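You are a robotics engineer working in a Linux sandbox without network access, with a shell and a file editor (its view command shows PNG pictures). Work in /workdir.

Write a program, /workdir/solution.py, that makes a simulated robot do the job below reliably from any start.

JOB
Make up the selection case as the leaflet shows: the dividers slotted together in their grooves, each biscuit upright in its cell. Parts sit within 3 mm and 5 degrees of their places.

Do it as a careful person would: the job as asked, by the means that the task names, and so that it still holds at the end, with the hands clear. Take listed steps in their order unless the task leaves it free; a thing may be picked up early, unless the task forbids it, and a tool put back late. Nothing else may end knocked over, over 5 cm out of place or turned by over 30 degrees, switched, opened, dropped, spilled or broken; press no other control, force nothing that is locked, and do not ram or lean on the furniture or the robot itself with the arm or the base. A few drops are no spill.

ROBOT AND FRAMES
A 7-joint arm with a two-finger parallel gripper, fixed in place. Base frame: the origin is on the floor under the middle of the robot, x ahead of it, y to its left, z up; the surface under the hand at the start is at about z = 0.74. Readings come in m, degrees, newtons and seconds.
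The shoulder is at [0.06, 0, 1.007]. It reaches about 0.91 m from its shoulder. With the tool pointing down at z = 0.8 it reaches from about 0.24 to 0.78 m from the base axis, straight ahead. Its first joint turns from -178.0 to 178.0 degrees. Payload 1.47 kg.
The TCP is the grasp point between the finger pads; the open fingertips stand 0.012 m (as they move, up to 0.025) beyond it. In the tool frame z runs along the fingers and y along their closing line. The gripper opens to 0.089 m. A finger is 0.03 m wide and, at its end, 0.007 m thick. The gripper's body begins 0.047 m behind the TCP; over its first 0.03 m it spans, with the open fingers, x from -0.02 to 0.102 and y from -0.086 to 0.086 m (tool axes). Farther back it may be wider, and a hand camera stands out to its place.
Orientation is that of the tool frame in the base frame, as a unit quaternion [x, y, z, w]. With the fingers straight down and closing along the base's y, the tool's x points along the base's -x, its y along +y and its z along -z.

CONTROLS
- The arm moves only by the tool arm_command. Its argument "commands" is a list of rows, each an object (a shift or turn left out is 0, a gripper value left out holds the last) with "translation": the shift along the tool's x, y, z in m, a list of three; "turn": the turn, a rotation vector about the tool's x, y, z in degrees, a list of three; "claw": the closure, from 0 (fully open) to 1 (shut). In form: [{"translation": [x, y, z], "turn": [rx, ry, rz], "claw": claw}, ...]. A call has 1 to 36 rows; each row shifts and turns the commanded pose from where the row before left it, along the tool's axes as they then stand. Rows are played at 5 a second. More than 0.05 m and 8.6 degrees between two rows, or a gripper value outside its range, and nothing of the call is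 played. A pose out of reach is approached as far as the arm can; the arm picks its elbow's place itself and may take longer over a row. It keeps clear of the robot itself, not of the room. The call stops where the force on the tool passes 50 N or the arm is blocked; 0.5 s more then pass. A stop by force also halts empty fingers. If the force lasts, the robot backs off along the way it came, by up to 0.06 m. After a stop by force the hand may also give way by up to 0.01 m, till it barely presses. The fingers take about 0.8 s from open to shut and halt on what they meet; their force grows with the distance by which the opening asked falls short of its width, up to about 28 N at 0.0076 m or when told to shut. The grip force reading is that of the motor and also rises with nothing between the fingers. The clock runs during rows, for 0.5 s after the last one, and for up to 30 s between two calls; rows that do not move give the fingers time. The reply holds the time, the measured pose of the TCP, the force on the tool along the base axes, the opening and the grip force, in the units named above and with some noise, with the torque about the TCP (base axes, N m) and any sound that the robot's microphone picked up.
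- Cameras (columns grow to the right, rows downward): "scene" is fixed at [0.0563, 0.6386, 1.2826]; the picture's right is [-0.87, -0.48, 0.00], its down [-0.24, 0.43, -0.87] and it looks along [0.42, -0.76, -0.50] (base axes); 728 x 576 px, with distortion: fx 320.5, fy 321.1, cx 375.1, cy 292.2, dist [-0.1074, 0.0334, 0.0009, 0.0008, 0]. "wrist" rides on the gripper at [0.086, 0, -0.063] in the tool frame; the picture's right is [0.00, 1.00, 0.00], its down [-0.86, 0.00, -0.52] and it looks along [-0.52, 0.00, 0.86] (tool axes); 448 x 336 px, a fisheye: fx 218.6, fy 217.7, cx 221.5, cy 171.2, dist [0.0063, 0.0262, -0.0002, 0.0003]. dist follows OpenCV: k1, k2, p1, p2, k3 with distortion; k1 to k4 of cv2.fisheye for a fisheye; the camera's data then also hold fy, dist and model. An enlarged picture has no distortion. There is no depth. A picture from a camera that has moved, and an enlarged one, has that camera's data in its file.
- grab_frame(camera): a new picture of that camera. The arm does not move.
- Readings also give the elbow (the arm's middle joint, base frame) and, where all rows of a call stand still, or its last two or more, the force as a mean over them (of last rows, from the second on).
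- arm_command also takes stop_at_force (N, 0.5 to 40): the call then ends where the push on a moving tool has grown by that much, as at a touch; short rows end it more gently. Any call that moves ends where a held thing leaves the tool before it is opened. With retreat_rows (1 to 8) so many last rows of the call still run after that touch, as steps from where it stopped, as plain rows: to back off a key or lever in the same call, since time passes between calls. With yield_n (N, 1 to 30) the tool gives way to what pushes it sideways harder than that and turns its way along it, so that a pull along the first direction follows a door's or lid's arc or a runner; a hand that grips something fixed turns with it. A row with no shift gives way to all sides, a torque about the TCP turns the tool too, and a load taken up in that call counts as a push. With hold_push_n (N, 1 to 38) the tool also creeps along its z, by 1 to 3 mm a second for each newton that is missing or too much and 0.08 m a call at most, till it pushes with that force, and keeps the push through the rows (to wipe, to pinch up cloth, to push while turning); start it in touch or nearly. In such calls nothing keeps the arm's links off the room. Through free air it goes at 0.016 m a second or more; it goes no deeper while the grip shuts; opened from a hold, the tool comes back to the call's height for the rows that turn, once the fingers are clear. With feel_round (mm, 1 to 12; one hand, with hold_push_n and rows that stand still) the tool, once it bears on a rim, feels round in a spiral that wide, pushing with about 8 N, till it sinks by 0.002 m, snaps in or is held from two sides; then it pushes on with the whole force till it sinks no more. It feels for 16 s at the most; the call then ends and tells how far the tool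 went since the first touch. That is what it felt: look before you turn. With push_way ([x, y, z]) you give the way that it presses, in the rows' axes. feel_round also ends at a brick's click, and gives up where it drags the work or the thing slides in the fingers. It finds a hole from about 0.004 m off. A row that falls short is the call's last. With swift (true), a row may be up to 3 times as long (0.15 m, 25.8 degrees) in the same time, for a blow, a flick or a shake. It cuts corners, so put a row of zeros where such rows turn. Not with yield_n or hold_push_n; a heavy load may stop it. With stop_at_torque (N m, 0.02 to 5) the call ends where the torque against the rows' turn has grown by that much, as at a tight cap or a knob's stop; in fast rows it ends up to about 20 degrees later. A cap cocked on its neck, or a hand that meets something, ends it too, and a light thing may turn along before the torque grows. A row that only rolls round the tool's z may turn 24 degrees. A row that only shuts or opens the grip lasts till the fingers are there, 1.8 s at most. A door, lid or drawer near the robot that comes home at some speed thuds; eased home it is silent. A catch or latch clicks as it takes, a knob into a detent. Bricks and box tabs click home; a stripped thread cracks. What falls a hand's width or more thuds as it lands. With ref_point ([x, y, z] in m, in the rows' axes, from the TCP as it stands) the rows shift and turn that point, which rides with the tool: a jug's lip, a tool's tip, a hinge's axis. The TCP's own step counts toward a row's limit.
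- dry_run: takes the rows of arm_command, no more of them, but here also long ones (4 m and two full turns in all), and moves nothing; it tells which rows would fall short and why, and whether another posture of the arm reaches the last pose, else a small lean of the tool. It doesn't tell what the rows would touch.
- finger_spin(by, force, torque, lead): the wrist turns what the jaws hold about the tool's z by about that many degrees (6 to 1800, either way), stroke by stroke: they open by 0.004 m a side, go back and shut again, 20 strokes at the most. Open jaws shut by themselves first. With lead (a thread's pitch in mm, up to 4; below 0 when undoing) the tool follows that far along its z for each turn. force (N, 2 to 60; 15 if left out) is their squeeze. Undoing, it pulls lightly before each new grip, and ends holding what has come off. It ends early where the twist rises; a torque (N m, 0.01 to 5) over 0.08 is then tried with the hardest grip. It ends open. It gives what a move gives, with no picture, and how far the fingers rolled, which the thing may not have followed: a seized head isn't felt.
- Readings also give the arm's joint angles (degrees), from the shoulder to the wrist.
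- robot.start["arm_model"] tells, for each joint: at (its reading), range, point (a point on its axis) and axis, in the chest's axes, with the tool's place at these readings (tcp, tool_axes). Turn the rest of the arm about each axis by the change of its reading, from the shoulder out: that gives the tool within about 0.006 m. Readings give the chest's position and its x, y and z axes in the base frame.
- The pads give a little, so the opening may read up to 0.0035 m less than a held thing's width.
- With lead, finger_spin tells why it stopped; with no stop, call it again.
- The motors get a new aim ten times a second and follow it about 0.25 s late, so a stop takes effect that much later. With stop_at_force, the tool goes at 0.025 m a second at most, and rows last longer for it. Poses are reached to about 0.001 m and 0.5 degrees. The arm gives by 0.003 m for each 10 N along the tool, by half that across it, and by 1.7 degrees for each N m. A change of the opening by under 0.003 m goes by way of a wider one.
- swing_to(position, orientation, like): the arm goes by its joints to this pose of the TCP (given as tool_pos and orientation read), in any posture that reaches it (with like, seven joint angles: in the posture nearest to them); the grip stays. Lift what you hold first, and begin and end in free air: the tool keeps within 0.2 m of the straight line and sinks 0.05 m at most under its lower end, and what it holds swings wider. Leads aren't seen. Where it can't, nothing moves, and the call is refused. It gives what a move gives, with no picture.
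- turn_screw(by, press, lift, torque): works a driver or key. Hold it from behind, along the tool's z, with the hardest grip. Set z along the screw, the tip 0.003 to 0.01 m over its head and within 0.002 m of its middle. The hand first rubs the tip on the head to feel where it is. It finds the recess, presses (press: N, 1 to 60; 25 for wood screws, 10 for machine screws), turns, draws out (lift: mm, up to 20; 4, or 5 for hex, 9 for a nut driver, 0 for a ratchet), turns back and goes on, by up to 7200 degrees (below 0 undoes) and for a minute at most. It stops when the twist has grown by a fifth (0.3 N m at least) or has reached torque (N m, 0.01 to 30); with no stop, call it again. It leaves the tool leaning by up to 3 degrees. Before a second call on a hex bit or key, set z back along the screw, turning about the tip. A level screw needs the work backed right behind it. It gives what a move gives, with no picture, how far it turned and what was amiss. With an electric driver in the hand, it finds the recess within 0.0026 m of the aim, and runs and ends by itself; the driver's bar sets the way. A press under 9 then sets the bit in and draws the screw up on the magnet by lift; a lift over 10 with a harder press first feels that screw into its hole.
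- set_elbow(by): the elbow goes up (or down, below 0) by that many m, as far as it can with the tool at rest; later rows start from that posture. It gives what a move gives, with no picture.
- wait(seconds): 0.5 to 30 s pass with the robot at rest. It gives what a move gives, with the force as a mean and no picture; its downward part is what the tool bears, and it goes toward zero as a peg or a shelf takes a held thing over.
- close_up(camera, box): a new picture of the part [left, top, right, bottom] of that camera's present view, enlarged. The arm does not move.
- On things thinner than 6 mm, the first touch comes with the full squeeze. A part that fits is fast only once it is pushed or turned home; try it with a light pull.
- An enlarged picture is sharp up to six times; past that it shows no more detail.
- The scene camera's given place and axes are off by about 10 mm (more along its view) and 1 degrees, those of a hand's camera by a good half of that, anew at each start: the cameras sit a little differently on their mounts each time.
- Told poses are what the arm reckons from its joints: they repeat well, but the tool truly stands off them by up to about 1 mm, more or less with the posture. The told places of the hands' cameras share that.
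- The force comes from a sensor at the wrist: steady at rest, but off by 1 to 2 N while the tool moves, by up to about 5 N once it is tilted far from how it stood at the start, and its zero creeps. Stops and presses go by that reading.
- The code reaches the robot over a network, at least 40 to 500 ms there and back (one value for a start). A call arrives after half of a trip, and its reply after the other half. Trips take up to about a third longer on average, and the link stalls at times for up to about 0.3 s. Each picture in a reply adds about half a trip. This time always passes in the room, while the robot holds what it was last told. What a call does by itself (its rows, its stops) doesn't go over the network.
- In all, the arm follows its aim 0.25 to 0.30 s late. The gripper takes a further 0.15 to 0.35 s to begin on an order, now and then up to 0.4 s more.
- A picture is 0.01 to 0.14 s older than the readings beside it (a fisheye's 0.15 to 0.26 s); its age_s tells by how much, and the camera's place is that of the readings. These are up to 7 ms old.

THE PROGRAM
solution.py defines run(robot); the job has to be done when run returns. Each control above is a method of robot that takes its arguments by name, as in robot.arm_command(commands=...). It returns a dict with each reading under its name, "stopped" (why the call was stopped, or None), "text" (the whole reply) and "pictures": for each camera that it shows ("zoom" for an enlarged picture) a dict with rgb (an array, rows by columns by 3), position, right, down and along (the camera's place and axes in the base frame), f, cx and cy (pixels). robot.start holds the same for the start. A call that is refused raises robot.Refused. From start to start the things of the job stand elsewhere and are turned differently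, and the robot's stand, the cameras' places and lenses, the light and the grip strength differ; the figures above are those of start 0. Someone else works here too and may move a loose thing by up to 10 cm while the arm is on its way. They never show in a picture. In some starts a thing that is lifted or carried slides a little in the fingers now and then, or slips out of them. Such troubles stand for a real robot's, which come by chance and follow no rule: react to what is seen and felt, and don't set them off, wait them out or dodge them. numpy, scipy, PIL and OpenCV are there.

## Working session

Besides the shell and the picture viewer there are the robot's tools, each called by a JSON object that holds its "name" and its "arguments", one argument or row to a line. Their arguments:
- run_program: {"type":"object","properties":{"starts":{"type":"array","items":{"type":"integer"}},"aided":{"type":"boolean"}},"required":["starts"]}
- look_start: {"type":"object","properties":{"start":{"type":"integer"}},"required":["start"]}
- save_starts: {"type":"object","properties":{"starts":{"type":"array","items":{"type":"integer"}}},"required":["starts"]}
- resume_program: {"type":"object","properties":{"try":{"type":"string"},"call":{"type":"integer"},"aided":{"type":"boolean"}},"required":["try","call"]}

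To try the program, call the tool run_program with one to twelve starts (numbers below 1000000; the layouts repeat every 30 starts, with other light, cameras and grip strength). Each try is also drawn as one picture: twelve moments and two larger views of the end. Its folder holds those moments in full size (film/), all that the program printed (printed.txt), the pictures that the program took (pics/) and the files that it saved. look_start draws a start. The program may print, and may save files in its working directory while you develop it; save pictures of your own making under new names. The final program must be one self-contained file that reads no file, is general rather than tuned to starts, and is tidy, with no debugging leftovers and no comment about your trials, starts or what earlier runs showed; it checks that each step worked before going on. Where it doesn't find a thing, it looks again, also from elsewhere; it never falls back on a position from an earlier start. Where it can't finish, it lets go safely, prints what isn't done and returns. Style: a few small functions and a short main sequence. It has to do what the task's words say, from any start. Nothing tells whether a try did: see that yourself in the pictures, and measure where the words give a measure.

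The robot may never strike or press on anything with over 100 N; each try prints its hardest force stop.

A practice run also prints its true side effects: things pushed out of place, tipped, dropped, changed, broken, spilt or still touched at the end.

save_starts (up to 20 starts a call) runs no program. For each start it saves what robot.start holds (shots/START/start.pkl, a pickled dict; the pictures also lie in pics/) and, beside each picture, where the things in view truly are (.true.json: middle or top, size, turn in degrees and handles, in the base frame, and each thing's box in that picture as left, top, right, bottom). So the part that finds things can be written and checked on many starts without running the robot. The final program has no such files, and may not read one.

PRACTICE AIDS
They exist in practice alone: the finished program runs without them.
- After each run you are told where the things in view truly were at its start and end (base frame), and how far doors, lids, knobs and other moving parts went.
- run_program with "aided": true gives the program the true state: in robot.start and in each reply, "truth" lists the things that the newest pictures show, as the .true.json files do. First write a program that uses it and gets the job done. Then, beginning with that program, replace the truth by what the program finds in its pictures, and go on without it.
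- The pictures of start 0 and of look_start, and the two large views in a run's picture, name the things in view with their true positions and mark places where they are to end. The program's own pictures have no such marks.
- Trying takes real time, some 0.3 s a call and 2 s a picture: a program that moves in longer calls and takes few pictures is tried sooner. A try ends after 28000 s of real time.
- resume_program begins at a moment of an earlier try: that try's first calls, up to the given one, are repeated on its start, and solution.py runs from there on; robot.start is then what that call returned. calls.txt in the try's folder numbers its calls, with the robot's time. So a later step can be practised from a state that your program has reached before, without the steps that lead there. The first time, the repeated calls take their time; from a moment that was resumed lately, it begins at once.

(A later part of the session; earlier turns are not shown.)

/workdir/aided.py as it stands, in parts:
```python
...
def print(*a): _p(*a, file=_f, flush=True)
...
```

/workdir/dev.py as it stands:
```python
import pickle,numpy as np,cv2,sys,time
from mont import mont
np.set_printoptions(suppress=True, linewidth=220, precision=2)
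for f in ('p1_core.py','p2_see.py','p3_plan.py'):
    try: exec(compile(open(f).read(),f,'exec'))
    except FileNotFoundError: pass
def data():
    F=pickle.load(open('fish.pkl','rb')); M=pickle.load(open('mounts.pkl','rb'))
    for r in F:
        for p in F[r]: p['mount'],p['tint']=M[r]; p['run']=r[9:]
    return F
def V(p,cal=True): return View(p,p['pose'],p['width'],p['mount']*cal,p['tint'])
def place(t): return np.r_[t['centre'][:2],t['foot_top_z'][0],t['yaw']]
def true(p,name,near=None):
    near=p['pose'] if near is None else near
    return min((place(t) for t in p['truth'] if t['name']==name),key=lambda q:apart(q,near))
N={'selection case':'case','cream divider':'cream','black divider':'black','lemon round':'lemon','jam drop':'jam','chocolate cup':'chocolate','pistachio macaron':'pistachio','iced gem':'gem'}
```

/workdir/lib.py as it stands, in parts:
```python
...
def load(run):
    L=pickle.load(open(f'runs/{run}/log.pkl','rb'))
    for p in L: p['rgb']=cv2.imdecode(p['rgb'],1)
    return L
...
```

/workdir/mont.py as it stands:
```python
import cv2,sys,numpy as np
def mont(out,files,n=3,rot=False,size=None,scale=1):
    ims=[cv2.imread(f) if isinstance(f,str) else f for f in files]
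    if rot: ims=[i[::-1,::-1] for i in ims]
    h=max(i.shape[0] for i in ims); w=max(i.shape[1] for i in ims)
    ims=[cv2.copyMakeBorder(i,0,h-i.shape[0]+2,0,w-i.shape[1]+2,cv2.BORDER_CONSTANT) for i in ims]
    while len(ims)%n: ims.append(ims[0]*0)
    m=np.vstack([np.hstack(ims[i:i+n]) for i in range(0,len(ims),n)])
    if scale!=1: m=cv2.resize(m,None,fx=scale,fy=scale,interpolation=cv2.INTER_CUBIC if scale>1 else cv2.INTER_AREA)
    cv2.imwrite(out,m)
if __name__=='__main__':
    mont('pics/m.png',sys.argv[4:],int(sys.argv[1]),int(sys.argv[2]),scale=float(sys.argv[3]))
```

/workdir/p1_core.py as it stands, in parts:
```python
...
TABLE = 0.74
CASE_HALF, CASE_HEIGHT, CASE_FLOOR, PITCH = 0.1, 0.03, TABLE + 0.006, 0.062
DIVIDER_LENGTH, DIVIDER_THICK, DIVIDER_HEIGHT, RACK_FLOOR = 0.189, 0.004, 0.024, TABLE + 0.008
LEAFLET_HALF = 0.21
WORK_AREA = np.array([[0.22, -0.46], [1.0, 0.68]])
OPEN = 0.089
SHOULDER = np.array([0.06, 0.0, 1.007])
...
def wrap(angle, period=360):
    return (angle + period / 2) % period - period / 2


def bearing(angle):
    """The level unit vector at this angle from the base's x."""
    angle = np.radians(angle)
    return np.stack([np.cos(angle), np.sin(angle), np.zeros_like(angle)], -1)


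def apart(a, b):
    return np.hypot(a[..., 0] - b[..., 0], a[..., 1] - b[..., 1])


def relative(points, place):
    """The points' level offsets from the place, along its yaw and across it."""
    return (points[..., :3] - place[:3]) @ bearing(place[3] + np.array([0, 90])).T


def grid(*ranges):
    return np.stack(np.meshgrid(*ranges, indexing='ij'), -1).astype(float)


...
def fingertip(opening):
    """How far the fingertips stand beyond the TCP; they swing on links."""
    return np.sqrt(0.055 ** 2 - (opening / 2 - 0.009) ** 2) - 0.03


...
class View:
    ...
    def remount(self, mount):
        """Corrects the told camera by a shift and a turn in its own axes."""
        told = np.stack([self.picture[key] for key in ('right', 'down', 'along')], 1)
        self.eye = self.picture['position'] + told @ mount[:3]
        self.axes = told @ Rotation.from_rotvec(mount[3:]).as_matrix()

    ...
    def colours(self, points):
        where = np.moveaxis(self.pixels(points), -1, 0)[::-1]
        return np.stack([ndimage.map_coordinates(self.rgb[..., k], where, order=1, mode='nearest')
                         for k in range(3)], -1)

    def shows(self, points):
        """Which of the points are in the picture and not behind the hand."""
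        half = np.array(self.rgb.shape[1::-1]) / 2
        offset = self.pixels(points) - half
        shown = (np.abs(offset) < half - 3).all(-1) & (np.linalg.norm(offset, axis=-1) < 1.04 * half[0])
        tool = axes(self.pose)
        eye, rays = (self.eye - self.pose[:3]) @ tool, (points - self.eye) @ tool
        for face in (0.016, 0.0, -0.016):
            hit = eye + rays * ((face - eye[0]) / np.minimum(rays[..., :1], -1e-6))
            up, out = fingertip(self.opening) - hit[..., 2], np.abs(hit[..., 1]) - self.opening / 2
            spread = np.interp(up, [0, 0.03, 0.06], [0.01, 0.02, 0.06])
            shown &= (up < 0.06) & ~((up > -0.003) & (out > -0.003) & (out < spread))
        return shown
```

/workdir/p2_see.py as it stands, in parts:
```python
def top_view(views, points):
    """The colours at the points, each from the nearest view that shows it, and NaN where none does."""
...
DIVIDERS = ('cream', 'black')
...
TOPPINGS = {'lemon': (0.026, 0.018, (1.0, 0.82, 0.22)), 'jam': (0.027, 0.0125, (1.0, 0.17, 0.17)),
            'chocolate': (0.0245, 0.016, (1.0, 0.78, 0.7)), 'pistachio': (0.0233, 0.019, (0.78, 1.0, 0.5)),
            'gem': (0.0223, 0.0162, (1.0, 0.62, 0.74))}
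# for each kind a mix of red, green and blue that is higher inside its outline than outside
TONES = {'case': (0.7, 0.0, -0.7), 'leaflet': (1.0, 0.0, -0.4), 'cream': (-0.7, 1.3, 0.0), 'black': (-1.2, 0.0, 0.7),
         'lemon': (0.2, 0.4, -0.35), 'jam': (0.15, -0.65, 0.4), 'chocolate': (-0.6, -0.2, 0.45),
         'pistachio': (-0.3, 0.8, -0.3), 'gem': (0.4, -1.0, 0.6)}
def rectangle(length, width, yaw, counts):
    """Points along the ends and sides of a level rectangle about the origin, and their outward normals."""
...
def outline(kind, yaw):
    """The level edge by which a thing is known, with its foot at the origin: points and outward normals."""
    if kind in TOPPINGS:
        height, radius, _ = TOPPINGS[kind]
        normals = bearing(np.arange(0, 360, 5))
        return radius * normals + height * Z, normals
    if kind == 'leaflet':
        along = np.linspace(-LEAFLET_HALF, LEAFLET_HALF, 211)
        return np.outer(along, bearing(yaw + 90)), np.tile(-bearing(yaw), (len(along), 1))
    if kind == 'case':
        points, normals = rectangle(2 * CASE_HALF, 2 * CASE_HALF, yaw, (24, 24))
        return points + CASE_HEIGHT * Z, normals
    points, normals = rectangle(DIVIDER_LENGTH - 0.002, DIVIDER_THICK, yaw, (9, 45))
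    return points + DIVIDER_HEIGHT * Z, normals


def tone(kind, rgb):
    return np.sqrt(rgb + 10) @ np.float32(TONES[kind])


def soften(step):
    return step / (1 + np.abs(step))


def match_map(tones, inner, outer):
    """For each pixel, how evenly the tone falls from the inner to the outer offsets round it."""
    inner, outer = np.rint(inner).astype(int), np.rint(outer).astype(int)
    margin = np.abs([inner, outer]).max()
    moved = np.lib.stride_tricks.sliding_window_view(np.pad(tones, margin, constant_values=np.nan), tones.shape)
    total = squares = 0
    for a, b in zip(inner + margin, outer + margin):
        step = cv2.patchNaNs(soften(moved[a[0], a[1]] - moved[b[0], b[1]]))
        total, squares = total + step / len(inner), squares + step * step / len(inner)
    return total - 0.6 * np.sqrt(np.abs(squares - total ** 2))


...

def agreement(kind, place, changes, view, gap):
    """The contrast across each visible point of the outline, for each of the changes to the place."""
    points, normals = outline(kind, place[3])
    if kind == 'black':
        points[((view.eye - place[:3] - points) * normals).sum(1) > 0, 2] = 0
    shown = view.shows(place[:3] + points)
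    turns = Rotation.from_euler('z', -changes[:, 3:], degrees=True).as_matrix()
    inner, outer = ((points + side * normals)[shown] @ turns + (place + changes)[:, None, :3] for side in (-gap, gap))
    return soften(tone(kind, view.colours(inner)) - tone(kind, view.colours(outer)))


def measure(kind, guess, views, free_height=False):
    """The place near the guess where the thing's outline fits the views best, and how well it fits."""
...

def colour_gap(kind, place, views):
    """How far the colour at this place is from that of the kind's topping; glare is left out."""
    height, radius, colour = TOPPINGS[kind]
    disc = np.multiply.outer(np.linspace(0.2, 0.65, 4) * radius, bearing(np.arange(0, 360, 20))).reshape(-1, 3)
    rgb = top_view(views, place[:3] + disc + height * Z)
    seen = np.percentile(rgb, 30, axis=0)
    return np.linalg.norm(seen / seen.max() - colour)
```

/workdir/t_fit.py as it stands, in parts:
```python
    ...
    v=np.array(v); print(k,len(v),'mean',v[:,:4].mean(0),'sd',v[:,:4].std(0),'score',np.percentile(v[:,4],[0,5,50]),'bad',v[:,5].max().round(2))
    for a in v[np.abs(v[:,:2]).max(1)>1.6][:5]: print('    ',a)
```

View /workdir/pics/m.png

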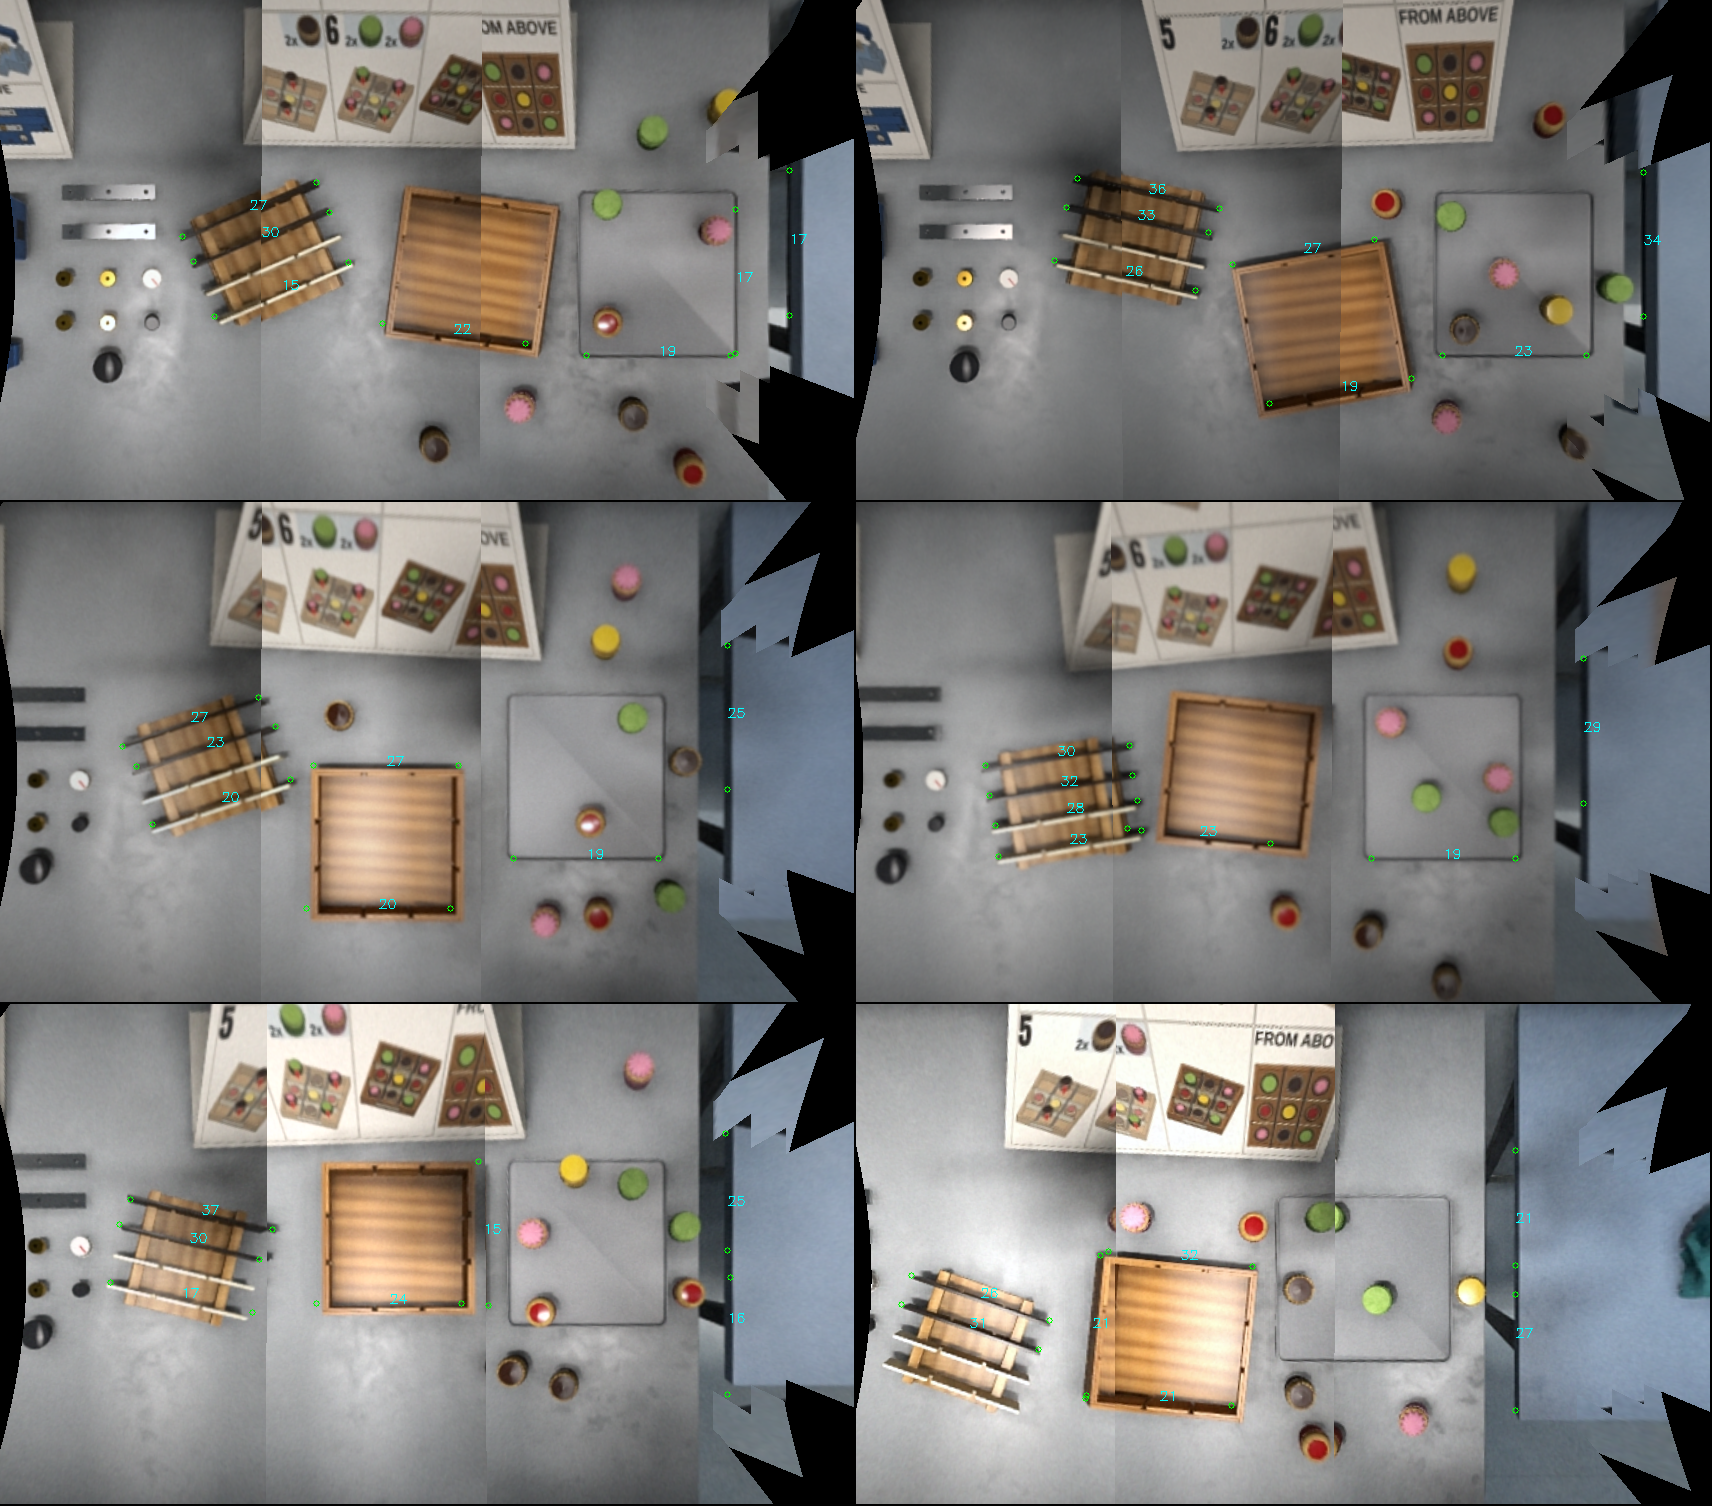

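```bash
cd /workdir && grep -h "divider \[" runs/010*/trace.txt runs/008*/trace.txt | sed 's/.*(\(.*\),.*/\1/' | sort | uniq -c | tr '\n' ' '; grep -h -A1 STOP runs/010*/trace.txt runs/008*/trace.txt | cut -c1-260; python3 - <<'E'
s=open('p1_core.py').read()
old=s[s.index("        for face in (0.016"):]
s=s.replace(old,'''        slope = rays / np.maximum(-rays[..., :1], 1e-6)
        shown &= eye[2] + slope[..., 2] * (eye[0] - 0.04) > -0.044
        for face in (0.016, 0.008, 0.0, -0.008, -0.016):
            hit = eye + slope * (eye[0] - face)
            up, out = fingertip(self.opening) - hit[..., 2], np.abs(hit[..., 1]) - self.opening / 2
            shown &= (up < -0.003) | (out < -0.003) | (out > np.interp(up, [0, 0.03, 0.06], [0.01, 0.02, 0.06]))
        return shown
''')
s=s.replace("LEAFLET_HALF = 0.21\n","RACK_SIZE, RACK_SLOTS = (0.146, 0.16, 0.017), (-0.06, -0.02, 0.02, 0.06)\nLEAFLET_HALF, LEAFLET_HEIGHT, LEAFLET_SLANT = 0.21, 0.265, 27\n")
open('p1_core.py','w').write(s)
s=open('p2_see.py').read()
a=s.index("def match_map"); b=s.index("def agreement")
s=s[:a]+'''def match_map(windows, inner, outer):
    """For each window of a map of tones, how evenly the tone falls from its inner to its outer pixels."""
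    total = squares = 0
    for a, b in zip(inner, outer):
        step = cv2.patchNaNs(soften(windows[..., a[0], a[1]] - windows[..., b[0], b[1]]))
        total, squares = total + step / len(inner), squares + step * step / len(inner)
    return total - 0.6 * np.sqrt(np.abs(squares - total ** 2))


def candidates(kind, views, middle, span):
    """The places within the span (x, y, yaw) of the middle that look most like this kind, with their scores."""
    step, inside, outside, turn = SEARCHES[kind]
    edge = outline(kind, 0)[0]
    margin = int((np.linalg.norm(edge[:, :2], axis=1).max() + outside) / step) + 1
    counts = (np.array(span[:2]) / step).astype(int) + margin
    plane = middle[:3] + grid(*(step * np.arange(-count, count + 1) for count in counts), edge[:1, 2])[:, :, 0]
    tones = cv2.GaussianBlur(tone(kind, top_view(views, plane)), (3, 3), 0)
    windows = np.lib.stride_tricks.sliding_window_view(tones, (2 * margin + 1,) * 2)
    plane = plane[margin:-margin, margin:-margin]
    best, best_yaw = np.zeros((2, *plane.shape[:2]))
    for yaw in middle[3] + turn * np.arange(-(span[2] // turn), span[2] // turn + 1):
        points, normals = (part[::3, :2] / step for part in outline(kind, yaw))
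        score = match_map(windows, *(np.rint(points + gap * normals).astype(int) + margin for gap in (-inside, outside)))
        best_yaw[score > best] = yaw
        best = np.maximum(best, score)
    while best.max() > 0.1:
        peak = np.unravel_index(best.argmax(), best.shape)
        place = np.r_[plane[peak][:2], middle[2], best_yaw[peak]]
        yield place, best[peak]
        best[(np.abs(relative(plane, place)) < [0.025 if kind in TOPPINGS else 0.15, 0.025]).all(-1)] = 0


# for the rough search: its step, how far inside and outside the outline it looks, and its step of yaw
SEARCHES = {'case': (0.004, 0.004, 0.006, 3), 'rack': (0.004, 0.006, 0.006, 3), 'leaflet': (0.004, 0.005, 0.008, 1.5),
            **dict.fromkeys(DIVIDERS, (0.002, 0.002, 0.008, 2)), **dict.fromkeys(TOPPINGS, (0.0015, 0.004, 0.002, 360))}


'''+s[b:]
s=s.replace("""    points, normals = rectangle(DIVIDER_LENGTH""","""    if kind == 'rack':
        points, normals = rectangle(*RACK_SIZE[:2], yaw, (24, 24))
        return points + 0.012 * Z, normals
    points, normals = rectangle(DIVIDER_LENGTH""")
s=s.replace("'case': (0.7, 0.0, -0.7),","'case': (0.7, 0.0, -0.7), 'rack': (0.7, 0.0, -0.7),").replace("(-0.6, -0.2, 0.45)","(-0.8, -0.6, 1.15)")
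s+='''

def grain_yaw(case, views):
    """The case's yaw, turned so that it runs with the grain of its floor, as its labelled wall does."""
    steps = np.linspace(-0.06, 0.06, 61)
    floor = case[:3] + 0.006 * Z + grid(steps, steps) @ bearing(case[3] + np.array([0, 90]))
    nearest = min(views, key=lambda view: apart(view.eye, case))
    shade = np.log(nearest.colours(floor)[..., 1] + 10)
    stripes = [shade.mean(axis) for axis in (0, 1)]
    ripple = [np.abs(ndimage.gaussian_filter1d(line, 2, order=2))[5:-5].mean() for line in stripes]
    return case[3] + 90 * np.argmax(ripple), ripple


def rim_sightings(view, case, reach):
    """Points of the case's rim (along, across), the pixels where that edge shows, and its normals there."""
    points, normals = outline('case', case[3])
    points += case[:3]
    steps, step = np.linspace(-reach, reach, 41, retstep=True)
    rgb = view.colours(points[:, None] + steps[:, None] * normals[:, None])
    fall = ndimage.gaussian_filter1d(rgb[..., 2] - rgb[..., 0], max(1, 0.0006 / step), order=1, mode='nearest') / step
    clear = view.shows(points) & (fall.max(1) > 3000) & (((view.eye - points) * normals).sum(1) < 0)
    points, normals, found = points[clear], normals[clear], steps[fall.argmax(1)][clear]
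    along = view.pixels(points + 0.001 * np.cross(Z, normals)) - view.pixels(points)
    across = along[:, ::-1] * [1, -1] / np.linalg.norm(along, axis=1, keepdims=True)
    return relative(points, case), view.pixels(points + found[:, None] * normals), across


def calibrate(views, case):
    """How the camera sits on its mount, from the case's rim in several views, and the error left in pixels."""
    def errors(state, sightings):
        corner, sides = np.r_[state[:2], TABLE + CASE_HEIGHT], bearing(state[2] + np.array([0, 90]))
        for view, (rim, pixels, across) in zip(views, sightings):
            view.remount(state[3:])
            yield ((view.pixels(corner + rim @ sides) - pixels) * across).sum(1)

    state = np.r_[case[[0, 1, 3]], np.zeros(6)]
    for reach in (0.02, 0.008, 0.004, 0.003):
        sightings = [rim_sightings(view, np.r_[state[:2], TABLE, state[2]], reach) for view in views]
        fit = least_squares(lambda trial: np.concatenate([*errors(trial, sightings), 30 * trial[3:]]), state,
                            loss='soft_l1', f_scale=0.3, x_scale='jac')
        state = fit.x
    return state[3:], np.percentile(np.abs(fit.fun), 90)
'''
open('p2_see.py','w').write(s)
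E
cat > t_det4.py <<'E'
from dev import *
F=data(); MID=np.array([.6,.11,TABLE,0]); LAY={}
for r in F:
    S=F[r][:3]; tr=[]
    for p in S: tr+=[t for t in p['truth'] if not any(t['centre']==u['centre'] for u in tr)]
    vs=[V(p,False) for p in S]; c,sc=next(candidates('case',vs,MID,(.3,.45,45))); cal=[V(p,False) for p in F[r] if p['tag']=='cal'][::2]
    t0=time.time(); m,e=calibrate(vs+cal,c); t0=time.time()-t0; c,sc=next(candidates('case',vs,MID,(.3,.45,45)));c,s2=measure('case',c,vs); y,rip=grain_yaw(c,vs)
    C=list(itertools.islice(candidates('rack',vs,MID,(.3,.5,45)),12)); k,s=C[0]; s1=max([b for a,b in C if apart(a,k)>.1]+[0])
    out=r[9:].ljust(3)+'cal %.2f %s %.1fs case %.2f %.2f dy %d grain %.1f rack %.2f %.2f'%(e,(m-S[0]['mount'])[:3]*1e3,t0,sc,s2,wrap(y-true(S[1],'selection case')[3],180),max(rip)/min(rip),s,s1)
    slots=[np.r_[k[:2]+o*bearing(k[3]+a+90)[:2],RACK_FLOOR,k[3]+a] for a in (0,90) for o in RACK_SLOTS]
    for kind in DIVIDERS:
        G=[place(t) for t in tr if N.get(t['name'])==kind]; R=sorted((next(candidates(kind,vs,q,(.004,.004,2)),(q,0)) for q in slots),key=lambda a:-a[1])[:3]
        out+=' |'+' '.join('%.2f(%d)'%(s,min(apart(q,g) for g in G)*1e3) for q,s in R)
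    L=next(candidates('leaflet',vs,MID+[.2,0,0,0],(.15,.3,24)))[0]; LAY[r]=(L,k,tr)
    print(out)
pickle.dump(LAY,open('lay.pkl','wb'))
E
time python3 t_det4.py
```

```text
     12 0.0038       4 0.0039      36 0.004      16 0.0041       4 0.0042       1 END black divider [-265.6  -80.2    5. ] 0       1 END black divider [-30.1  -0.4   3. ] 0       1 END black divider [-30.3   0.3   3. ] 0       1 END black divider [-30.3  -0.2   3. ] 0       1 END black divider [-30.6  -0.2   3. ] 0       1 END black divider [-30.8  -0.1   3. ] 0       1 END black divider [-31.    0.1   3. ] 0       1 END black divider [-31.    0.5   3. ] 0       1 END black divider [-31.    0.5   3. ] 1       1 END black divider [-31.   -0.1   3. ] 2       3 END black divider [-31.   0.   3.] 0       1 END black divider [-31.1   0.2   3. ] 0       2 END black divider [-31.1   0.3   3. ] 0       1 END black divider [-31.1  -0.2   3. ] 0       1 END black divider [-31.1  -0.3   3. ] 0       1 END black divider [-31.4   1.    3. ] 0       1 END black divider [30. -0.  3.] 0       1 END black divider [30.3  0.2  3. ] 0       1 END black divider [30.6  0.2  3. ] 0       1 END black divider [30.8  0.1  3. ] 0       1 END black divider [31.   0.1  3. ] 0       1 END black divider [31.   0.5  3. ] 0       1 END black divider [31.  -0.5  3. ] 0       2 END black divider [31.  0.  3.] 0       1 END black divider [31. -1.  3.] 0       1 END black divider [31.1  0.2  3. ] 0       1 END black divider [31.1  0.3  3. ] 0       1 END black divider [31.1 -0.2  3. ] 2       2 END black divider [31.1 -0.3  3. ] 0       1 END black divider [31.3 -0.2  3. ] 0       1 END black divider [31.6 -0.   3. ] 0       1 END cream divider [  0.1 -31.    3. ] 0       1 END cream divider [  0.2 -30.6   3. ] 0       1 END cream divider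 [  0.2 -31.1   3. ] 0       1 END cream divider [  0.3 -31.1   3. ] 0       1 END cream divider [  0.3 -32.1   3. ] 0       1 END cream divider [  0.4 -31.3   3. ] 0       1 END cream divider [  0.8 -31.1   3. ] 0       1 END cream divider [ -0.  -31.6   3. ] 0       2 END cream divider [ -0. -31.   3.] 0       1 END cream divider [ -0. -32.   3.] 0       1 END cream divider [ -0.1 -31.    3. ] 0       1 END cream divider [ -0.2 -31.1   3. ] 0       1 END cream divider [ -0.2 -31.8   3. ] 0       2 END cream divider [ -0.3 -31.1   3. ] 0       2 END cream divider [ -0.5 -31.    3. ] 0       1 END cream divider [ 0.  31.6  3. ] 0       3 END cream divider [ 0. 31.  3.] 0       1 END cream divider [ 0.2 31.3  3. ] 0       1 END cream divider [ 0.3 31.1  3. ] 0       1 END cream divider [ 0.6 31.   3. ] 0       1 END cream divider [ 0.7 31.2  3. ] 0       1 END cream divider [ 1.  31.4  3. ] 0       1 END cream divider [-0.1 30.8  3. ] 0       1 END cream divider [-0.1 32.   3. ] 0       1 END cream divider [-0.2 31.1  3. ] 0       1 END cream divider [-0.4 31.3  3. ] 0       1 END cream divider [-0.5 31.   3. ] 0       1 END cream divider [-0.6 32.   3. ] 0       1 END cream divider [-0.8 31.1  3. ] 0       1 END cream divider [-0.9 31.1  3. ] 0       1 END cream divider [-276.7  -95.5    4. ] 90 STOP 331.9 stopped in row 34: the held thing left the tool; the commanded pose is now the measured one [ 0.5802  0.1787  0.8288 93.727   0.1724  0.3186] 0.032 0.0
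LOST [([0.547, 0.182, 0.783], 83.0, 0, [0.77, 0.797]), ([0.738, -0.194, 0.754], 107.0, 0, [0.74, 0.767])]
--
STOP 188.7 stopped in row 3: the force on the tool passed its limit at 62 N (the readings are from after the stop); the commanded pose is now the measured one [  0.8556  -0.2103   0.8259 -37.5069  32.5851   5.058 ] 0.0568 0.0
LOST [([0.597, 0.109, 0.759], 89.0, 0, [0.746, 0.773]), ([0.856, -0.208, 0.754], 109.0, 0, [0.74, 0.767])]
--
STOP 101.1 stopped in row 1: the held thing left the tool; the commanded pose is now the measured one [  0.5338   0.5171   0.7992 -70.05    -0.2253   0.1219] 0.0 18.0
LOST [([0.627, 0.286, 0.758], 3.0, 0, [0.746, 0.77]), ([0.534, 0.517, 0.76], -70.0, 0, [0.748, 0.772])]
--
STOP 233.5 stopped in row 8: the held thing left the tool; the commanded pose is now the measured one [  0.5324  -0.0839   0.8285 -91.135   -0.3257   0.1589] 0.0365 0.0
LOST [([0.535, -0.183, 0.757], 76.0, 0, [0.744, 0.771]), ([0.566, -0.08, 0.757], 44.0, 0, [0.744, 0.771])]
--
STOP 307.9 stopped in row 8: the held thing left the tool; the commanded pose is now the measured one [  0.5969   0.0144   0.8297 -93.7267  -0.2455   0.0731] 0.0323 0.0
LOST pistachio macaron {'name': 'pistachio macaron', 'centre': [0.6, -0.11, 0.757], 'size': [0.041, 0.041, 0.027], 'yaw': 33.0, 'tilt': 0, 'foot_top_z': [0.744, 0.771]}
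--
STOP 47.2 stopped in row 8: the held thing left the tool; the commanded pose is now the measured one [ 0.4709  0.4745  0.8259 35.0569  0.1093 -0.0345] 0.0 22.5
LOST cream divider {'name': 'cream divider', 'centre': [0.488, 0.525, 0.76], 'size': [0.189, 0.004, 0.024], 'yaw': -109.0, 'tilt': 0, 'foot_top_z': [0.748, 0.772]}
--
STOP 191.3 stopped in row 5: the held thing left the tool; the commanded pose is now the measured one [  0.6456  -0.1856   0.8281 -90.4438   9.4146  -0.4514] 0.0329 0.0
LOST jam drop {'name': 'jam drop', 'centre': [0.666, -0.188, 0.754], 'size': [0.041, 0.041, 0.027], 'yaw': 91.0, 'tilt': 0, 'foot_top_z': [0.74, 0.767]}
0  cal 0.34 [0.29 0.12 0.04] 0.1s case 0.57 0.36 dy 0 grain 13.0 rack 0.29 0.25 |0.13(231) 0.11(213) 0.00(290) |0.16(256) 0.00(316) 0.00(276)
1  cal 0.35 [ 0.42  0.08 -0.05] 0.1s case 0.55 0.36 dy 0 grain 10.2 rack 0.29 0.18 |0.14(244) 0.00(314) 0.00(275) |0.11(245) 0.10(305) 0.00(263)
2  cal 0.39 [0.25 0.06 0.02] 0.1s case 0.59 0.32 dy 0 grain 13.5 rack 0.25 0.23 |0.11(250) 0.00(311) 0.00(271) |0.19(263) 0.12(246) 0.00(310)
3  cal 0.27 [ 0.22 -0.27 -0.01] 0.1s case 0.56 0.32 dy 0 grain 18.1 rack 0.26 0.21 |0.15(253) 0.00(317) 0.00(282) |0.14(344) 0.12(250) 0.00(334)
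34 cal 0.37 [-0.07 -0.03  0.03] 0.1s case 0.52 0.33 dy 0 grain 12.8 rack 0.24 0.19 |0.12(241) 0.12(242) 0.10(253) |0.11(279) 0.10(277) 0.00(338)
5  cal 0.42 [ 0.13  0.01 -0.01] 0.1s case 0.59 0.38 dy 0 grain 6.5 rack 0.16 0.16 |0.00(70) 0.00(30) 0.00(11) |0.16(79) 0.00(47) 0.00(35)
6  cal 0.41 [0.13 0.16 0.03] 0.1s case 0.58 0.33 dy 0 grain 5.6 rack 0.19 0.17 |0.00(71) 0.00(32) 0.00(12) |0.00(78) 0.00(45) 0.00(33)
7  cal 0.58 [ 0.07 -0.12 -0.08] 0.1s case 0.56 0.35 dy 0 grain 13.0 rack 0.29 0.21 |0.16(314) 0.10(289) 0.00(372) |0.23(283) 0.13(365) 0.12(311)
8  cal 0.37 [ 0.25 -0.1   0.1 ] 0.1s case 0.56 0.34 dy 0 grain 7.2 rack 0.21 0.20 |0.00(67) 0.00(28) 0.00(14) |0.17(73) 0.00(41) 0.00(35)
9  cal 0.46 [ 0.14  0.15 -0.04] 0.1s case 0.58 0.33 dy 0 grain 7.1 rack 0.22 0.21 |0.00(64) 0.00(36) 0.00(40) |0.47(71) 0.45(31) 0.26(8)
10 cal 0.53 [ 0.07 -0.88 -0.15] 0.1s case 0.56 0.31 dy 0 grain 13.0 rack 0.24 0.24 |0.12(67) 0.00(71) 0.00(40) |0.58(31) 0.49(70) 0.00(64)
11 cal 0.40 [-0.1   0.08  0.  ] 0.1s case 0.64 0.36 dy 0 grain 13.2 rack 0.25 0.21 |0.10(20) 0.00(58) 0.00(19) |0.00(66) 0.00(37) 0.00(39)
13 cal 0.40 [ 0.11 -0.02 -0.02] 0.1s case 0.58 0.39 dy 0 grain 7.1 rack 0.23 0.18 |0.17(261) 0.00(322) 0.00(284) |0.26(175) 0.10(235) 0.00(293)
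14 cal 0.41 [ 0.09 -0.05 -0.03] 0.1s case 0.62 0.36 dy 0 grain 11.4 rack 0.26 0.23 |0.00(50) 0.00(11) 0.00(30) |0.00(60) 0.00(36) 0.00(45)
15 cal 0.38 [ 0.16 -0.03 -0.03] 0.1s case 0.57 0.37 dy 0 grain 6.5 rack 0.20 0.16 |0.00(76) 0.00(43) 0.00(33) |0.40(33) 0.35(71) 0.26(8)
16 cal 0.40 [ 0.25 -0.05  0.03] 0.1s case 0.59 0.42 dy 0 grain 7.1 rack 0.29 0.19 |0.00(80) 0.00(45) 0.00(30) |0.49(12) 0.44(10) 0.31(33)
17 cal 0.47 [-0.14  0.08  0.07] 0.1s case 0.56 0.35 dy 0 grain 10.4 rack 0.24 0.21 |0.00(62) 0.00(22) 0.00(18) |0.00(70) 0.00(40) 0.00(40)
18 cal 0.45 [ 0.   -0.06  0.05] 0.1s case 0.61 0.38 dy 0 grain 8.9 rack 0.19 0.18 |0.19(272) 0.13(239) 0.00(337) |0.15(265) 0.00(339) 0.00(303)
19 cal 0.34 [-0.1   0.1   0.06] 0.1s case 0.58 0.36 dy 0 grain 8.4 rack 0.24 0.18 |0.17(257) 0.00(313) 0.00(280) |0.25(186) 0.00(296) 0.00(259)
real	0m14.773s
user	0m14.580s
sys	0m0.324s
```

```bash
cd /workdir && python3 - <<'E'
s=open('p1_core.py').read()
s=s.replace("RACK_SIZE, RACK_SLOTS = (0.146, 0.16, 0.017), (-0.06, -0.02, 0.02, 0.06)\n","").replace("WORK_AREA = np.array([[0.22, -0.46], [1.0, 0.68]])\n","BISCUIT_RADIUS, BISCUIT_HEIGHT = 0.0205, 0.027\nBENCH_MIDDLE, BENCH_SPAN = np.array([0.6, 0.1, TABLE, 0.0]), (0.38, 0.54)\n")
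open('p1_core.py','w').write(s)
s=open('p2_see.py').read()
s=s.replace("""    if kind == 'rack':
        points, normals = rectangle(*RACK_SIZE[:2], yaw, (24, 24))
        return points + 0.012 * Z, normals
""","").replace(" 'rack': (0.7, 0.0, -0.7),","").replace(" 'rack': (0.004, 0.006, 0.006, 3),","").replace("np.argmax(ripple), ripple","np.argmax(ripple)")
open('p2_see.py','w').write(s)
E
cat > t_det5.py <<'E'
from dev import *
F=data(); LAY=pickle.load(open('lay.pkl','rb')); OFF=pickle.load(open('off.pkl','rb'))
def lm(q,L):
    d=relative(q,L); return d[0]>-0.01 and abs(d[1])<0.22
for r in list(F)[int(sys.argv[1])::2]:
    L,_,tr=LAY[r]; vs=[V(p) for p in F[r][:3]]; P=lambda k:[place(t) for t in tr if N.get(t['name'])==k]; C=P('case')[0]; s=r[9:].ljust(3)
    for k in ('cream','black','chocolate'):
        G=P(k); o=[]
        for q,sc in itertools.islice(candidates(k,vs,BENCH_MIDDLE+[0,0,.008 if k in DIVIDERS else .002,0],(*BENCH_SPAN,90)),60):
            if lm(q,L): continue
            if k in DIVIDERS:
                if k=='black' and any(abs(relative(q,c)[1])<.015 and abs(relative(q,c)[0])<.06 for c in P('cream')): continue
                if abs(wrap(q[3]-C[3],90))<6 and abs(abs(relative(C,q)[1])-.095)<.018: continue
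                if k=='black': sc-=.4*apart(q,P('cream')[0])
            else:
                if any((np.abs(relative(q,c))<[.11,.035]).all() for c in P('cream')+P('black')) or colour_gap(k,q,vs)>.33: continue
            o.append((sc,min(apart(q,g) for g in G),q))
        o.sort(key=lambda a:-a[0]); s+=' |'+' '.join('%.2f(%d)'%(a,d*1e3) if d<.015 else 'X%.2f(%.2f,%.2f)'%(a,*q[:2]) for a,d,q in o[:3])
    print(s)
E
python3 t_det5.py 0 >/tmp/a.txt & python3 t_det5.py 1; wait; cat /tmp/a.txt; python3 t_fit.py
```

```text
1   |0.53(2) X0.30(0.57,0.27) X0.28(0.64,0.27) |0.50(2) 0.48(0) X0.13(0.56,0.33) |0.34(1) 0.30(2) X0.23(0.67,0.18)
3   |0.52(1) 0.50(1) X0.29(0.93,0.28) |0.58(4) 0.57(4) X0.29(0.49,-0.20) |0.43(1) 0.23(3) X0.20(0.46,-0.03)
5   |0.50(2) 0.49(0) X0.27(0.64,0.22) |0.51(2) 0.50(4) X0.18(0.60,0.08) |0.47(1) 0.25(2) X0.23(0.67,0.13)
7   |0.47(1) 0.41(3) X0.28(0.58,0.25) |0.55(5) 0.53(4) X0.25(0.65,-0.16) |0.40(2) 0.32(5) X0.24(0.71,0.18)
9   |0.57(1) 0.51(1) X0.22(0.64,0.14) |0.58(7) 0.56(8) X0.24(0.49,-0.10) |0.25(2) 0.24(3) X0.23(0.66,0.08)
11  |0.54(1) 0.53(2) X0.31(0.62,0.05) |0.60(5) 0.58(3) X0.23(0.53,-0.20) |0.47(0) 0.34(2) X0.20(0.74,0.12)
14  |0.54(1) 0.52(1) X0.26(0.66,0.10) |0.64(7) 0.59(3) X0.18(0.84,0.23) |0.47(0) 0.41(0) X0.23(0.63,0.05)
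16  |0.48(1) X0.39(0.56,0.25) 0.38(4) |0.56(5) 0.52(4) X0.22(0.49,-0.01) |0.52(1) X0.49(0.67,0.30) 0.45(1)
18  |0.51(1) 0.46(2) X0.28(0.74,0.22) |0.43(2) 0.38(1) X0.19(0.75,0.32) |0.32(1) 0.27(2) X0.19(0.84,0.21)
0   |0.56(1) 0.53(1) X0.33(0.59,0.05) |0.58(1) 0.51(3) X0.25(0.49,-0.20) |0.39(5) 0.38(3) X0.25(0.51,-0.02)
2   |0.52(5) 0.48(1) X0.31(0.91,0.30) |0.58(4) 0.53(3) X0.25(0.49,-0.20) |0.48(2) 0.24(1) X0.22(0.55,-0.04)
34  |0.59(2) 0.52(1) X0.22(0.60,0.08) |0.57(1) 0.54(2) X0.19(0.55,0.14) |0.38(2) 0.31(3) X0.18(0.58,-0.16)
6   |0.55(1) 0.52(1) X0.21(0.55,0.17) |0.51(1) 0.47(4) X0.26(0.49,-0.10) |0.39(3) 0.38(1) X0.14(0.43,0.08)
8   |0.49(1) X0.23(0.59,-0.19) X0.19(0.62,-0.27) |0.56(6) 0.53(4) X0.30(0.49,-0.10) |0.39(0) 0.38(1) X0.20(0.58,0.24)
10  |0.52(1) 0.46(1) X0.25(0.55,0.08) |0.62(6) 0.56(5) X0.12(0.56,-0.33) |0.39(3) 0.38(2) X0.24(0.68,0.04)
13  |0.53(1) 0.50(2) X0.28(0.61,0.13) |0.61(6) 0.58(2) X0.16(0.76,0.30) |0.43(2) 0.43(1) X0.25(0.72,0.07)
15  |0.53(0) 0.52(1) X0.26(0.62,0.23) |0.51(1) 0.48(2) X0.15(0.52,-0.24) |0.44(3) 0.34(0) X0.32(0.67,0.04)
17  |0.56(3) 0.54(2) X0.24(0.66,0.18) |0.56(5) 0.50(6) X0.26(0.66,0.00) |0.41(3) 0.36(3) X0.22(0.73,0.04)
19  |0.58(1) 0.49(1) X0.27(0.69,0.17) |0.58(7) X0.46(0.60,0.41) X0.20(0.56,-0.24) |0.45(3) 0.44(0) X0.27(0.73,0.11)Traceback (most recent call last):
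  File "/workdir/t_fit.py", line 10, in <module>
    off=np.median([rec('case',p,'selection case',true(p,'selection case'),0) for p in F[r] if p['tag'].startswith('carry ')],0)
                   ~~~^^^^^^^^^^^^^^^^^^^^^^^^^^^^^^^^^^^^^^^^^^^^^^^^^^^^^^
  File "/workdir/t_fit.py", line 8, in rec
    R.setdefault(key,[]).append([d[:3]@h,d[:3]@np.cross(Z,h),d[2],d[3]*(N[name] not in BISCUIT_TOPS),s,bad,int(p['run']),p['pose'][4]]); return d
                                                                                       ^^^^^^^^^^^^
NameError: name 'BISCUIT_TOPS' is not defined
```

```bash
cd /workdir && sed -i 's/BISCUIT_TOPS/TOPPINGS/; s/\[:5\]: print/[:2]: print/; s/>1.6\]/>1.9]/' t_fit.py && python3 t_fit.py
```

```text
case 241 mean [-0.09 -0.03  0.    0.06] sd [1.39 0.66 0.   0.34] score [0.   0.37 0.53] bad 0.26
     [7.9  0.77 0.   0.09 0.49 0.   0.   0.16]
     [ 7.95  0.42  0.    0.13  0.47  0.    0.   -0.01]
cream divider 38 mean [-0.34 -0.05  0.   -0.  ] sd [0.55 0.64 0.   0.29] score [0.53 0.55 0.62] bad 0.18
case-off 241 mean [ 0.12 -0.03  0.   -0.03] sd [1.27 0.45 0.   0.29] score [0.   0.38 0.53] bad 0.22
     [ 8.19  0.42  0.   -0.02  0.49  0.22  0.    0.16]
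     [ 8.36  0.04  0.    0.02  0.47  0.02  0.   -0.01]
black divider 38 mean [-0.73 -0.18  0.   -0.27] sd [2.1  1.1  0.   0.94] score [0.34 0.37 0.45] bad 0.28
     [-8.28 -1.4   0.   -1.59  0.34  0.    1.   10.02]
     [-5.56 -1.25  0.   -1.33  0.39  0.02  1.   15.  ]
lemon round 23 mean [0.48 0.09 0.   0.  ] sd [0.57 0.59 0.   0.  ] score [0.25 0.38 0.49] bad 0.09
     [ 1.99  0.46  0.   -0.    0.37  0.    7.   10.16]
jam drop 39 mean [0.03 0.04 0.   0.  ] sd [0.44 0.63 0.   0.  ] score [0.44 0.48 0.54] bad 0.08
chocolate cup 39 mean [0.19 0.08 0.   0.  ] sd [0.44 0.55 0.   0.  ] score [0.53 0.54 0.61] bad 0.14
pistachio macaron 40 mean [0.2  0.15 0.   0.  ] sd [0.55 0.55 0.   0.  ] score [0.29 0.3  0.35] bad 0.05
iced gem 43 mean [-0.45 -0.02  0.    0.  ] sd [0.86 0.68 0.   0.  ] score [0.32 0.35 0.39] bad 0.08
     [-3.   -1.11  0.    0.    0.35  0.    6.    0.  ]
     [-4.03 -2.31  0.    0.    0.32  0.08 14.    0.16]
end cream divider 37 mean [ 0.01  0.06  0.   -0.04] sd [0.4  0.38 0.   0.17] score [0.56 0.59 0.68] bad 0.15
end black divider 37 mean [ 0.19  0.12  0.   -0.25] sd [1.29 1.53 0.   0.91] score [0.29 0.3  0.36] bad 0.11
     [ 2.12  2.56  0.    1.67  0.35  0.    0.   15.44]
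     [ 1.93  3.08  0.    1.48  0.31  0.06  1.   14.86]
end iced gem 37 mean [-0.04  0.18  0.    0.  ] sd [0.59 0.42 0.   0.  ] score [0.24 0.26 0.36] bad 0.09
end chocolate cup 38 mean [0.1  0.28 0.   0.  ] sd [0.44 0.41 0.   0.  ] score [0.26 0.45 0.5 ] bad 0.22
end pistachio macaron 36 mean [-0.82  0.68  0.    0.  ] sd [0.85 0.62 0.   0.  ] score [0.   0.36 0.46] bad 0.1
     [-2.71  0.29  0.   -0.    0.44  0.    2.   15.03]
     [-1.97  1.82  0.   -0.    0.41  0.    9.   14.87]
end jam drop 36 mean [0.08 0.82 0.   0.  ] sd [0.53 0.62 0.   0.  ] score [0.38 0.4  0.45] bad 0.16
     [-0.43  1.92  0.   -0.    0.44  0.    1.   14.86]
     [-0.26  2.04  0.   -0.    0.45  0.1  34.   14.87]
end lemon round 19 mean [-0.41  0.1   0.    0.  ] sd [0.45 0.39 0.   0.  ] score [0.46 0.49 0.52] bad 0.12
```

```bash
cd /workdir && python3 - <<'E'
s=open('p2_see.py').read()
a=s.index("def agreement"); b=s.index("def colour_gap")
s=s[:a]+'''def contrasts(kind, place, changes, view, gap):
    """For each change to the place, the contrast across those visible points of the outline that it bears on."""
    points, normals = outline(kind, place[3])
    facing = ((view.eye - place[:3] - points) * normals).sum(1) > 0
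    if kind == 'black':  # its top and its side show as one
        points[facing, 2] = 0
    if kind == 'case':
        points, normals = np.r_[points, points[facing] * [1, 1, 0]], np.r_[normals, normals[facing]]
    used = view.shows(place[:3] + points) & (np.abs(changes[:, :3] @ normals.T).max(0) > 1e-6)
    turns = Rotation.from_euler('z', -changes[:, 3:], degrees=True).as_matrix()
    inner, outer = ((points + side * normals)[used] @ turns + (place + changes)[:, None, :3] for side in (-gap, gap))
    return soften(tone(kind, view.colours(inner)) - tone(kind, view.colours(outer)))


def refine(kind, place, views, freedom):
    """Moves the place (along, across, up, round: as far as each is free) to where the outline fits best."""
    moves = np.eye(4) * [1, 1, 1, 500]
    moves[:2, :3] = bearing(place[3] + np.array([0, 90]))
    for gap, step, count in ((0.002, 0.002, 4), (0.0013, 0.001, 3), (0.001, 0.0005, 2), (0.001, 0.0002, 2)):
        steps = step * np.arange(-count, count + 1)
        changes = grid(*(steps if free else [0] for free in freedom)).reshape(-1, 4) @ moves
        scores = np.concatenate([contrasts(kind, place, changes, view, gap) for view in views], 1)
        if scores.shape[1] < 5:
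            return place, 0.0
        best = scores.mean(1).argmax()
        place = place + changes[best]
    return place, scores[best].mean() - 0.6 * scores[best].std()


def measure(kind, guess, views, free_height=False):
    """The place of the thing near the guess, and how well its outline fits there."""
    if kind not in DIVIDERS:
        return refine(kind, guess, views, (1, 1, free_height, kind not in TOPPINGS))
    place, score = refine(kind, guess, views, (0, 1, 0, 1))
    place, ends = refine(kind, place, views, (1, 0, free_height, 0))
    return place, min(score, 2 * ends)


'''+s[b:]
open('p2_see.py','w').write(s)
E
cat > t_fit2.py <<'E'
from dev import *
F=data(); OFF=pickle.load(open('off.pkl','rb'))
def ev(name,tag):
    rng=np.random.default_rng(0); o=[]
    for r in F:
        for p in F[r]:
            if p['tag'].startswith(tag):
                t=true(p,name)+OFF[r]; g=t+np.r_[rng.uniform(-.004,.004,2),0,rng.uniform(-2,2)]; q,s=measure(N[name],g,[V(p)]); d=(q-t)*[1e3,1e3,1e3,1]; h=bearing(p['pose'][3])
                bad=measure(N[name],g+np.r_[0.02*np.cross(Z,h)+0.03*h*rng.integers(2),0],[V(p)])[1]
                o.append([d[:3]@h,d[:3]@np.cross(Z,h),d[3],s,bad,int(p['run']),p['pose'][4]])
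    v=np.array(o); print(name,tag,TONES[N[name]],'mean',v[:,:3].mean(0),'sd',v[:,:3].std(0),'score',np.percentile(v[:,3],[0,5,50]),'bad',v[:,4].max().round(2))
    for a in v[np.abs(v[:,:2]).max(1)>1.9][:4]: print('    ',a)
ev('selection case','carry'); ev('cream divider','hover cream')
for t in ((-1.2,0,.7),(-1.4,0,1.1),(-1.6,0,1.4)):
    TONES['black']=t; ev('black divider','hover black'); ev('black divider','end')
E
python3 t_fit2.py
```

```text
selection case carry (0.7, 0.0, -0.7) mean [-0.14 -0.    0.04] sd [0.52 0.48 0.3 ] score [0.   0.29 0.45] bad 0.19
     [ 0.31 -3.95 -1.21  0.    0.   18.    4.13]
cream divider hover cream (-0.7, 1.3, 0.0) mean [-0.32 -0.07  0.01] sd [0.53 0.61 0.29] score [0.32 0.33 0.44] bad 0.01
black divider hover black (-1.2, 0, 0.7) mean [-0.77 -0.2  -0.36] sd [2.42 1.1  0.97] score [0.14 0.16 0.27] bad 0.1
     [-8.42 -1.59 -1.51  0.14 -0.04  1.   10.02]
     [-6.33 -1.27 -1.52  0.15 -0.02  1.   15.  ]
     [-0.96 -2.07 -1.91  0.27 -0.03  6.    5.32]
     [-7.03 -1.74 -1.86  0.29 -0.07 11.    4.8 ]
black divider end (-1.2, 0, 0.7) mean [ 0.05 -0.16 -0.46] sd [1.46 1.16 0.86] score [0.13 0.15 0.24] bad 0.13
     [ 2.82 -1.69 -0.34  0.18  0.05  0.   15.44]
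     [ 2.71 -0.69  0.2   0.23 -0.03  8.   15.03]
     [-1.96  0.88 -0.06  0.29 -0.07 11.   15.11]
     [ 2.66  0.91  0.84  0.15 -0.1  14.   15.37]
black divider hover black (-1.4, 0, 1.1) mean [-0.51  0.02 -0.16] sd [2.34 0.79 0.7 ] score [0.17 0.17 0.25] bad 0.1
     [-8.43 -1.45 -1.16  0.18 -0.03  1.   10.02]
     [-6.22 -1.01 -1.27  0.17 -0.02  1.   15.  ]
     [-3.08 -0.83 -1.2   0.27 -0.04 14.    4.62]
     [-6.78 -1.87 -2.61  0.23 -0.04 14.   20.07]
black divider end (-1.4, 0, 1.1) mean [-0.74 -0.11 -0.2 ] sd [0.98 0.71 0.53] score [0.12 0.16 0.3 ] bad 0.14
     [-2.2   0.51  0.1   0.33  0.06  9.   14.87]
     [-2.82  0.15  0.14  0.31 -0.03 11.   15.11]
black divider hover black (-1.6, 0, 1.4) mean [-0.84  0.06 -0.17] sd [2.73 0.73 0.65] score [0.06 0.1  0.19] bad 0.08
     [ 3.34  0.77 -0.34  0.07 -0.04  0.   -0.  ]
     [-3.02 -0.8  -1.07  0.18 -0.02  1.   15.  ]
     [-4.63 -0.89 -0.71  0.11 -0.03  6.    5.32]
     [-2.32 -0.52  0.36  0.17 -0.09  7.    0.09]
black divider end (-1.6, 0, 1.4) mean [-0.92 -0.17 -0.18] sd [1.19 0.58 0.49] score [0.14 0.19 0.31] bad 0.17
     [-2.31  0.32  0.15  0.29  0.11  9.   14.87]
     [-3.33  0.    0.29  0.31 -0.05 11.   15.11]
     [-2.91  0.41 -0.3   0.2  -0.06 16.   15.11]
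```

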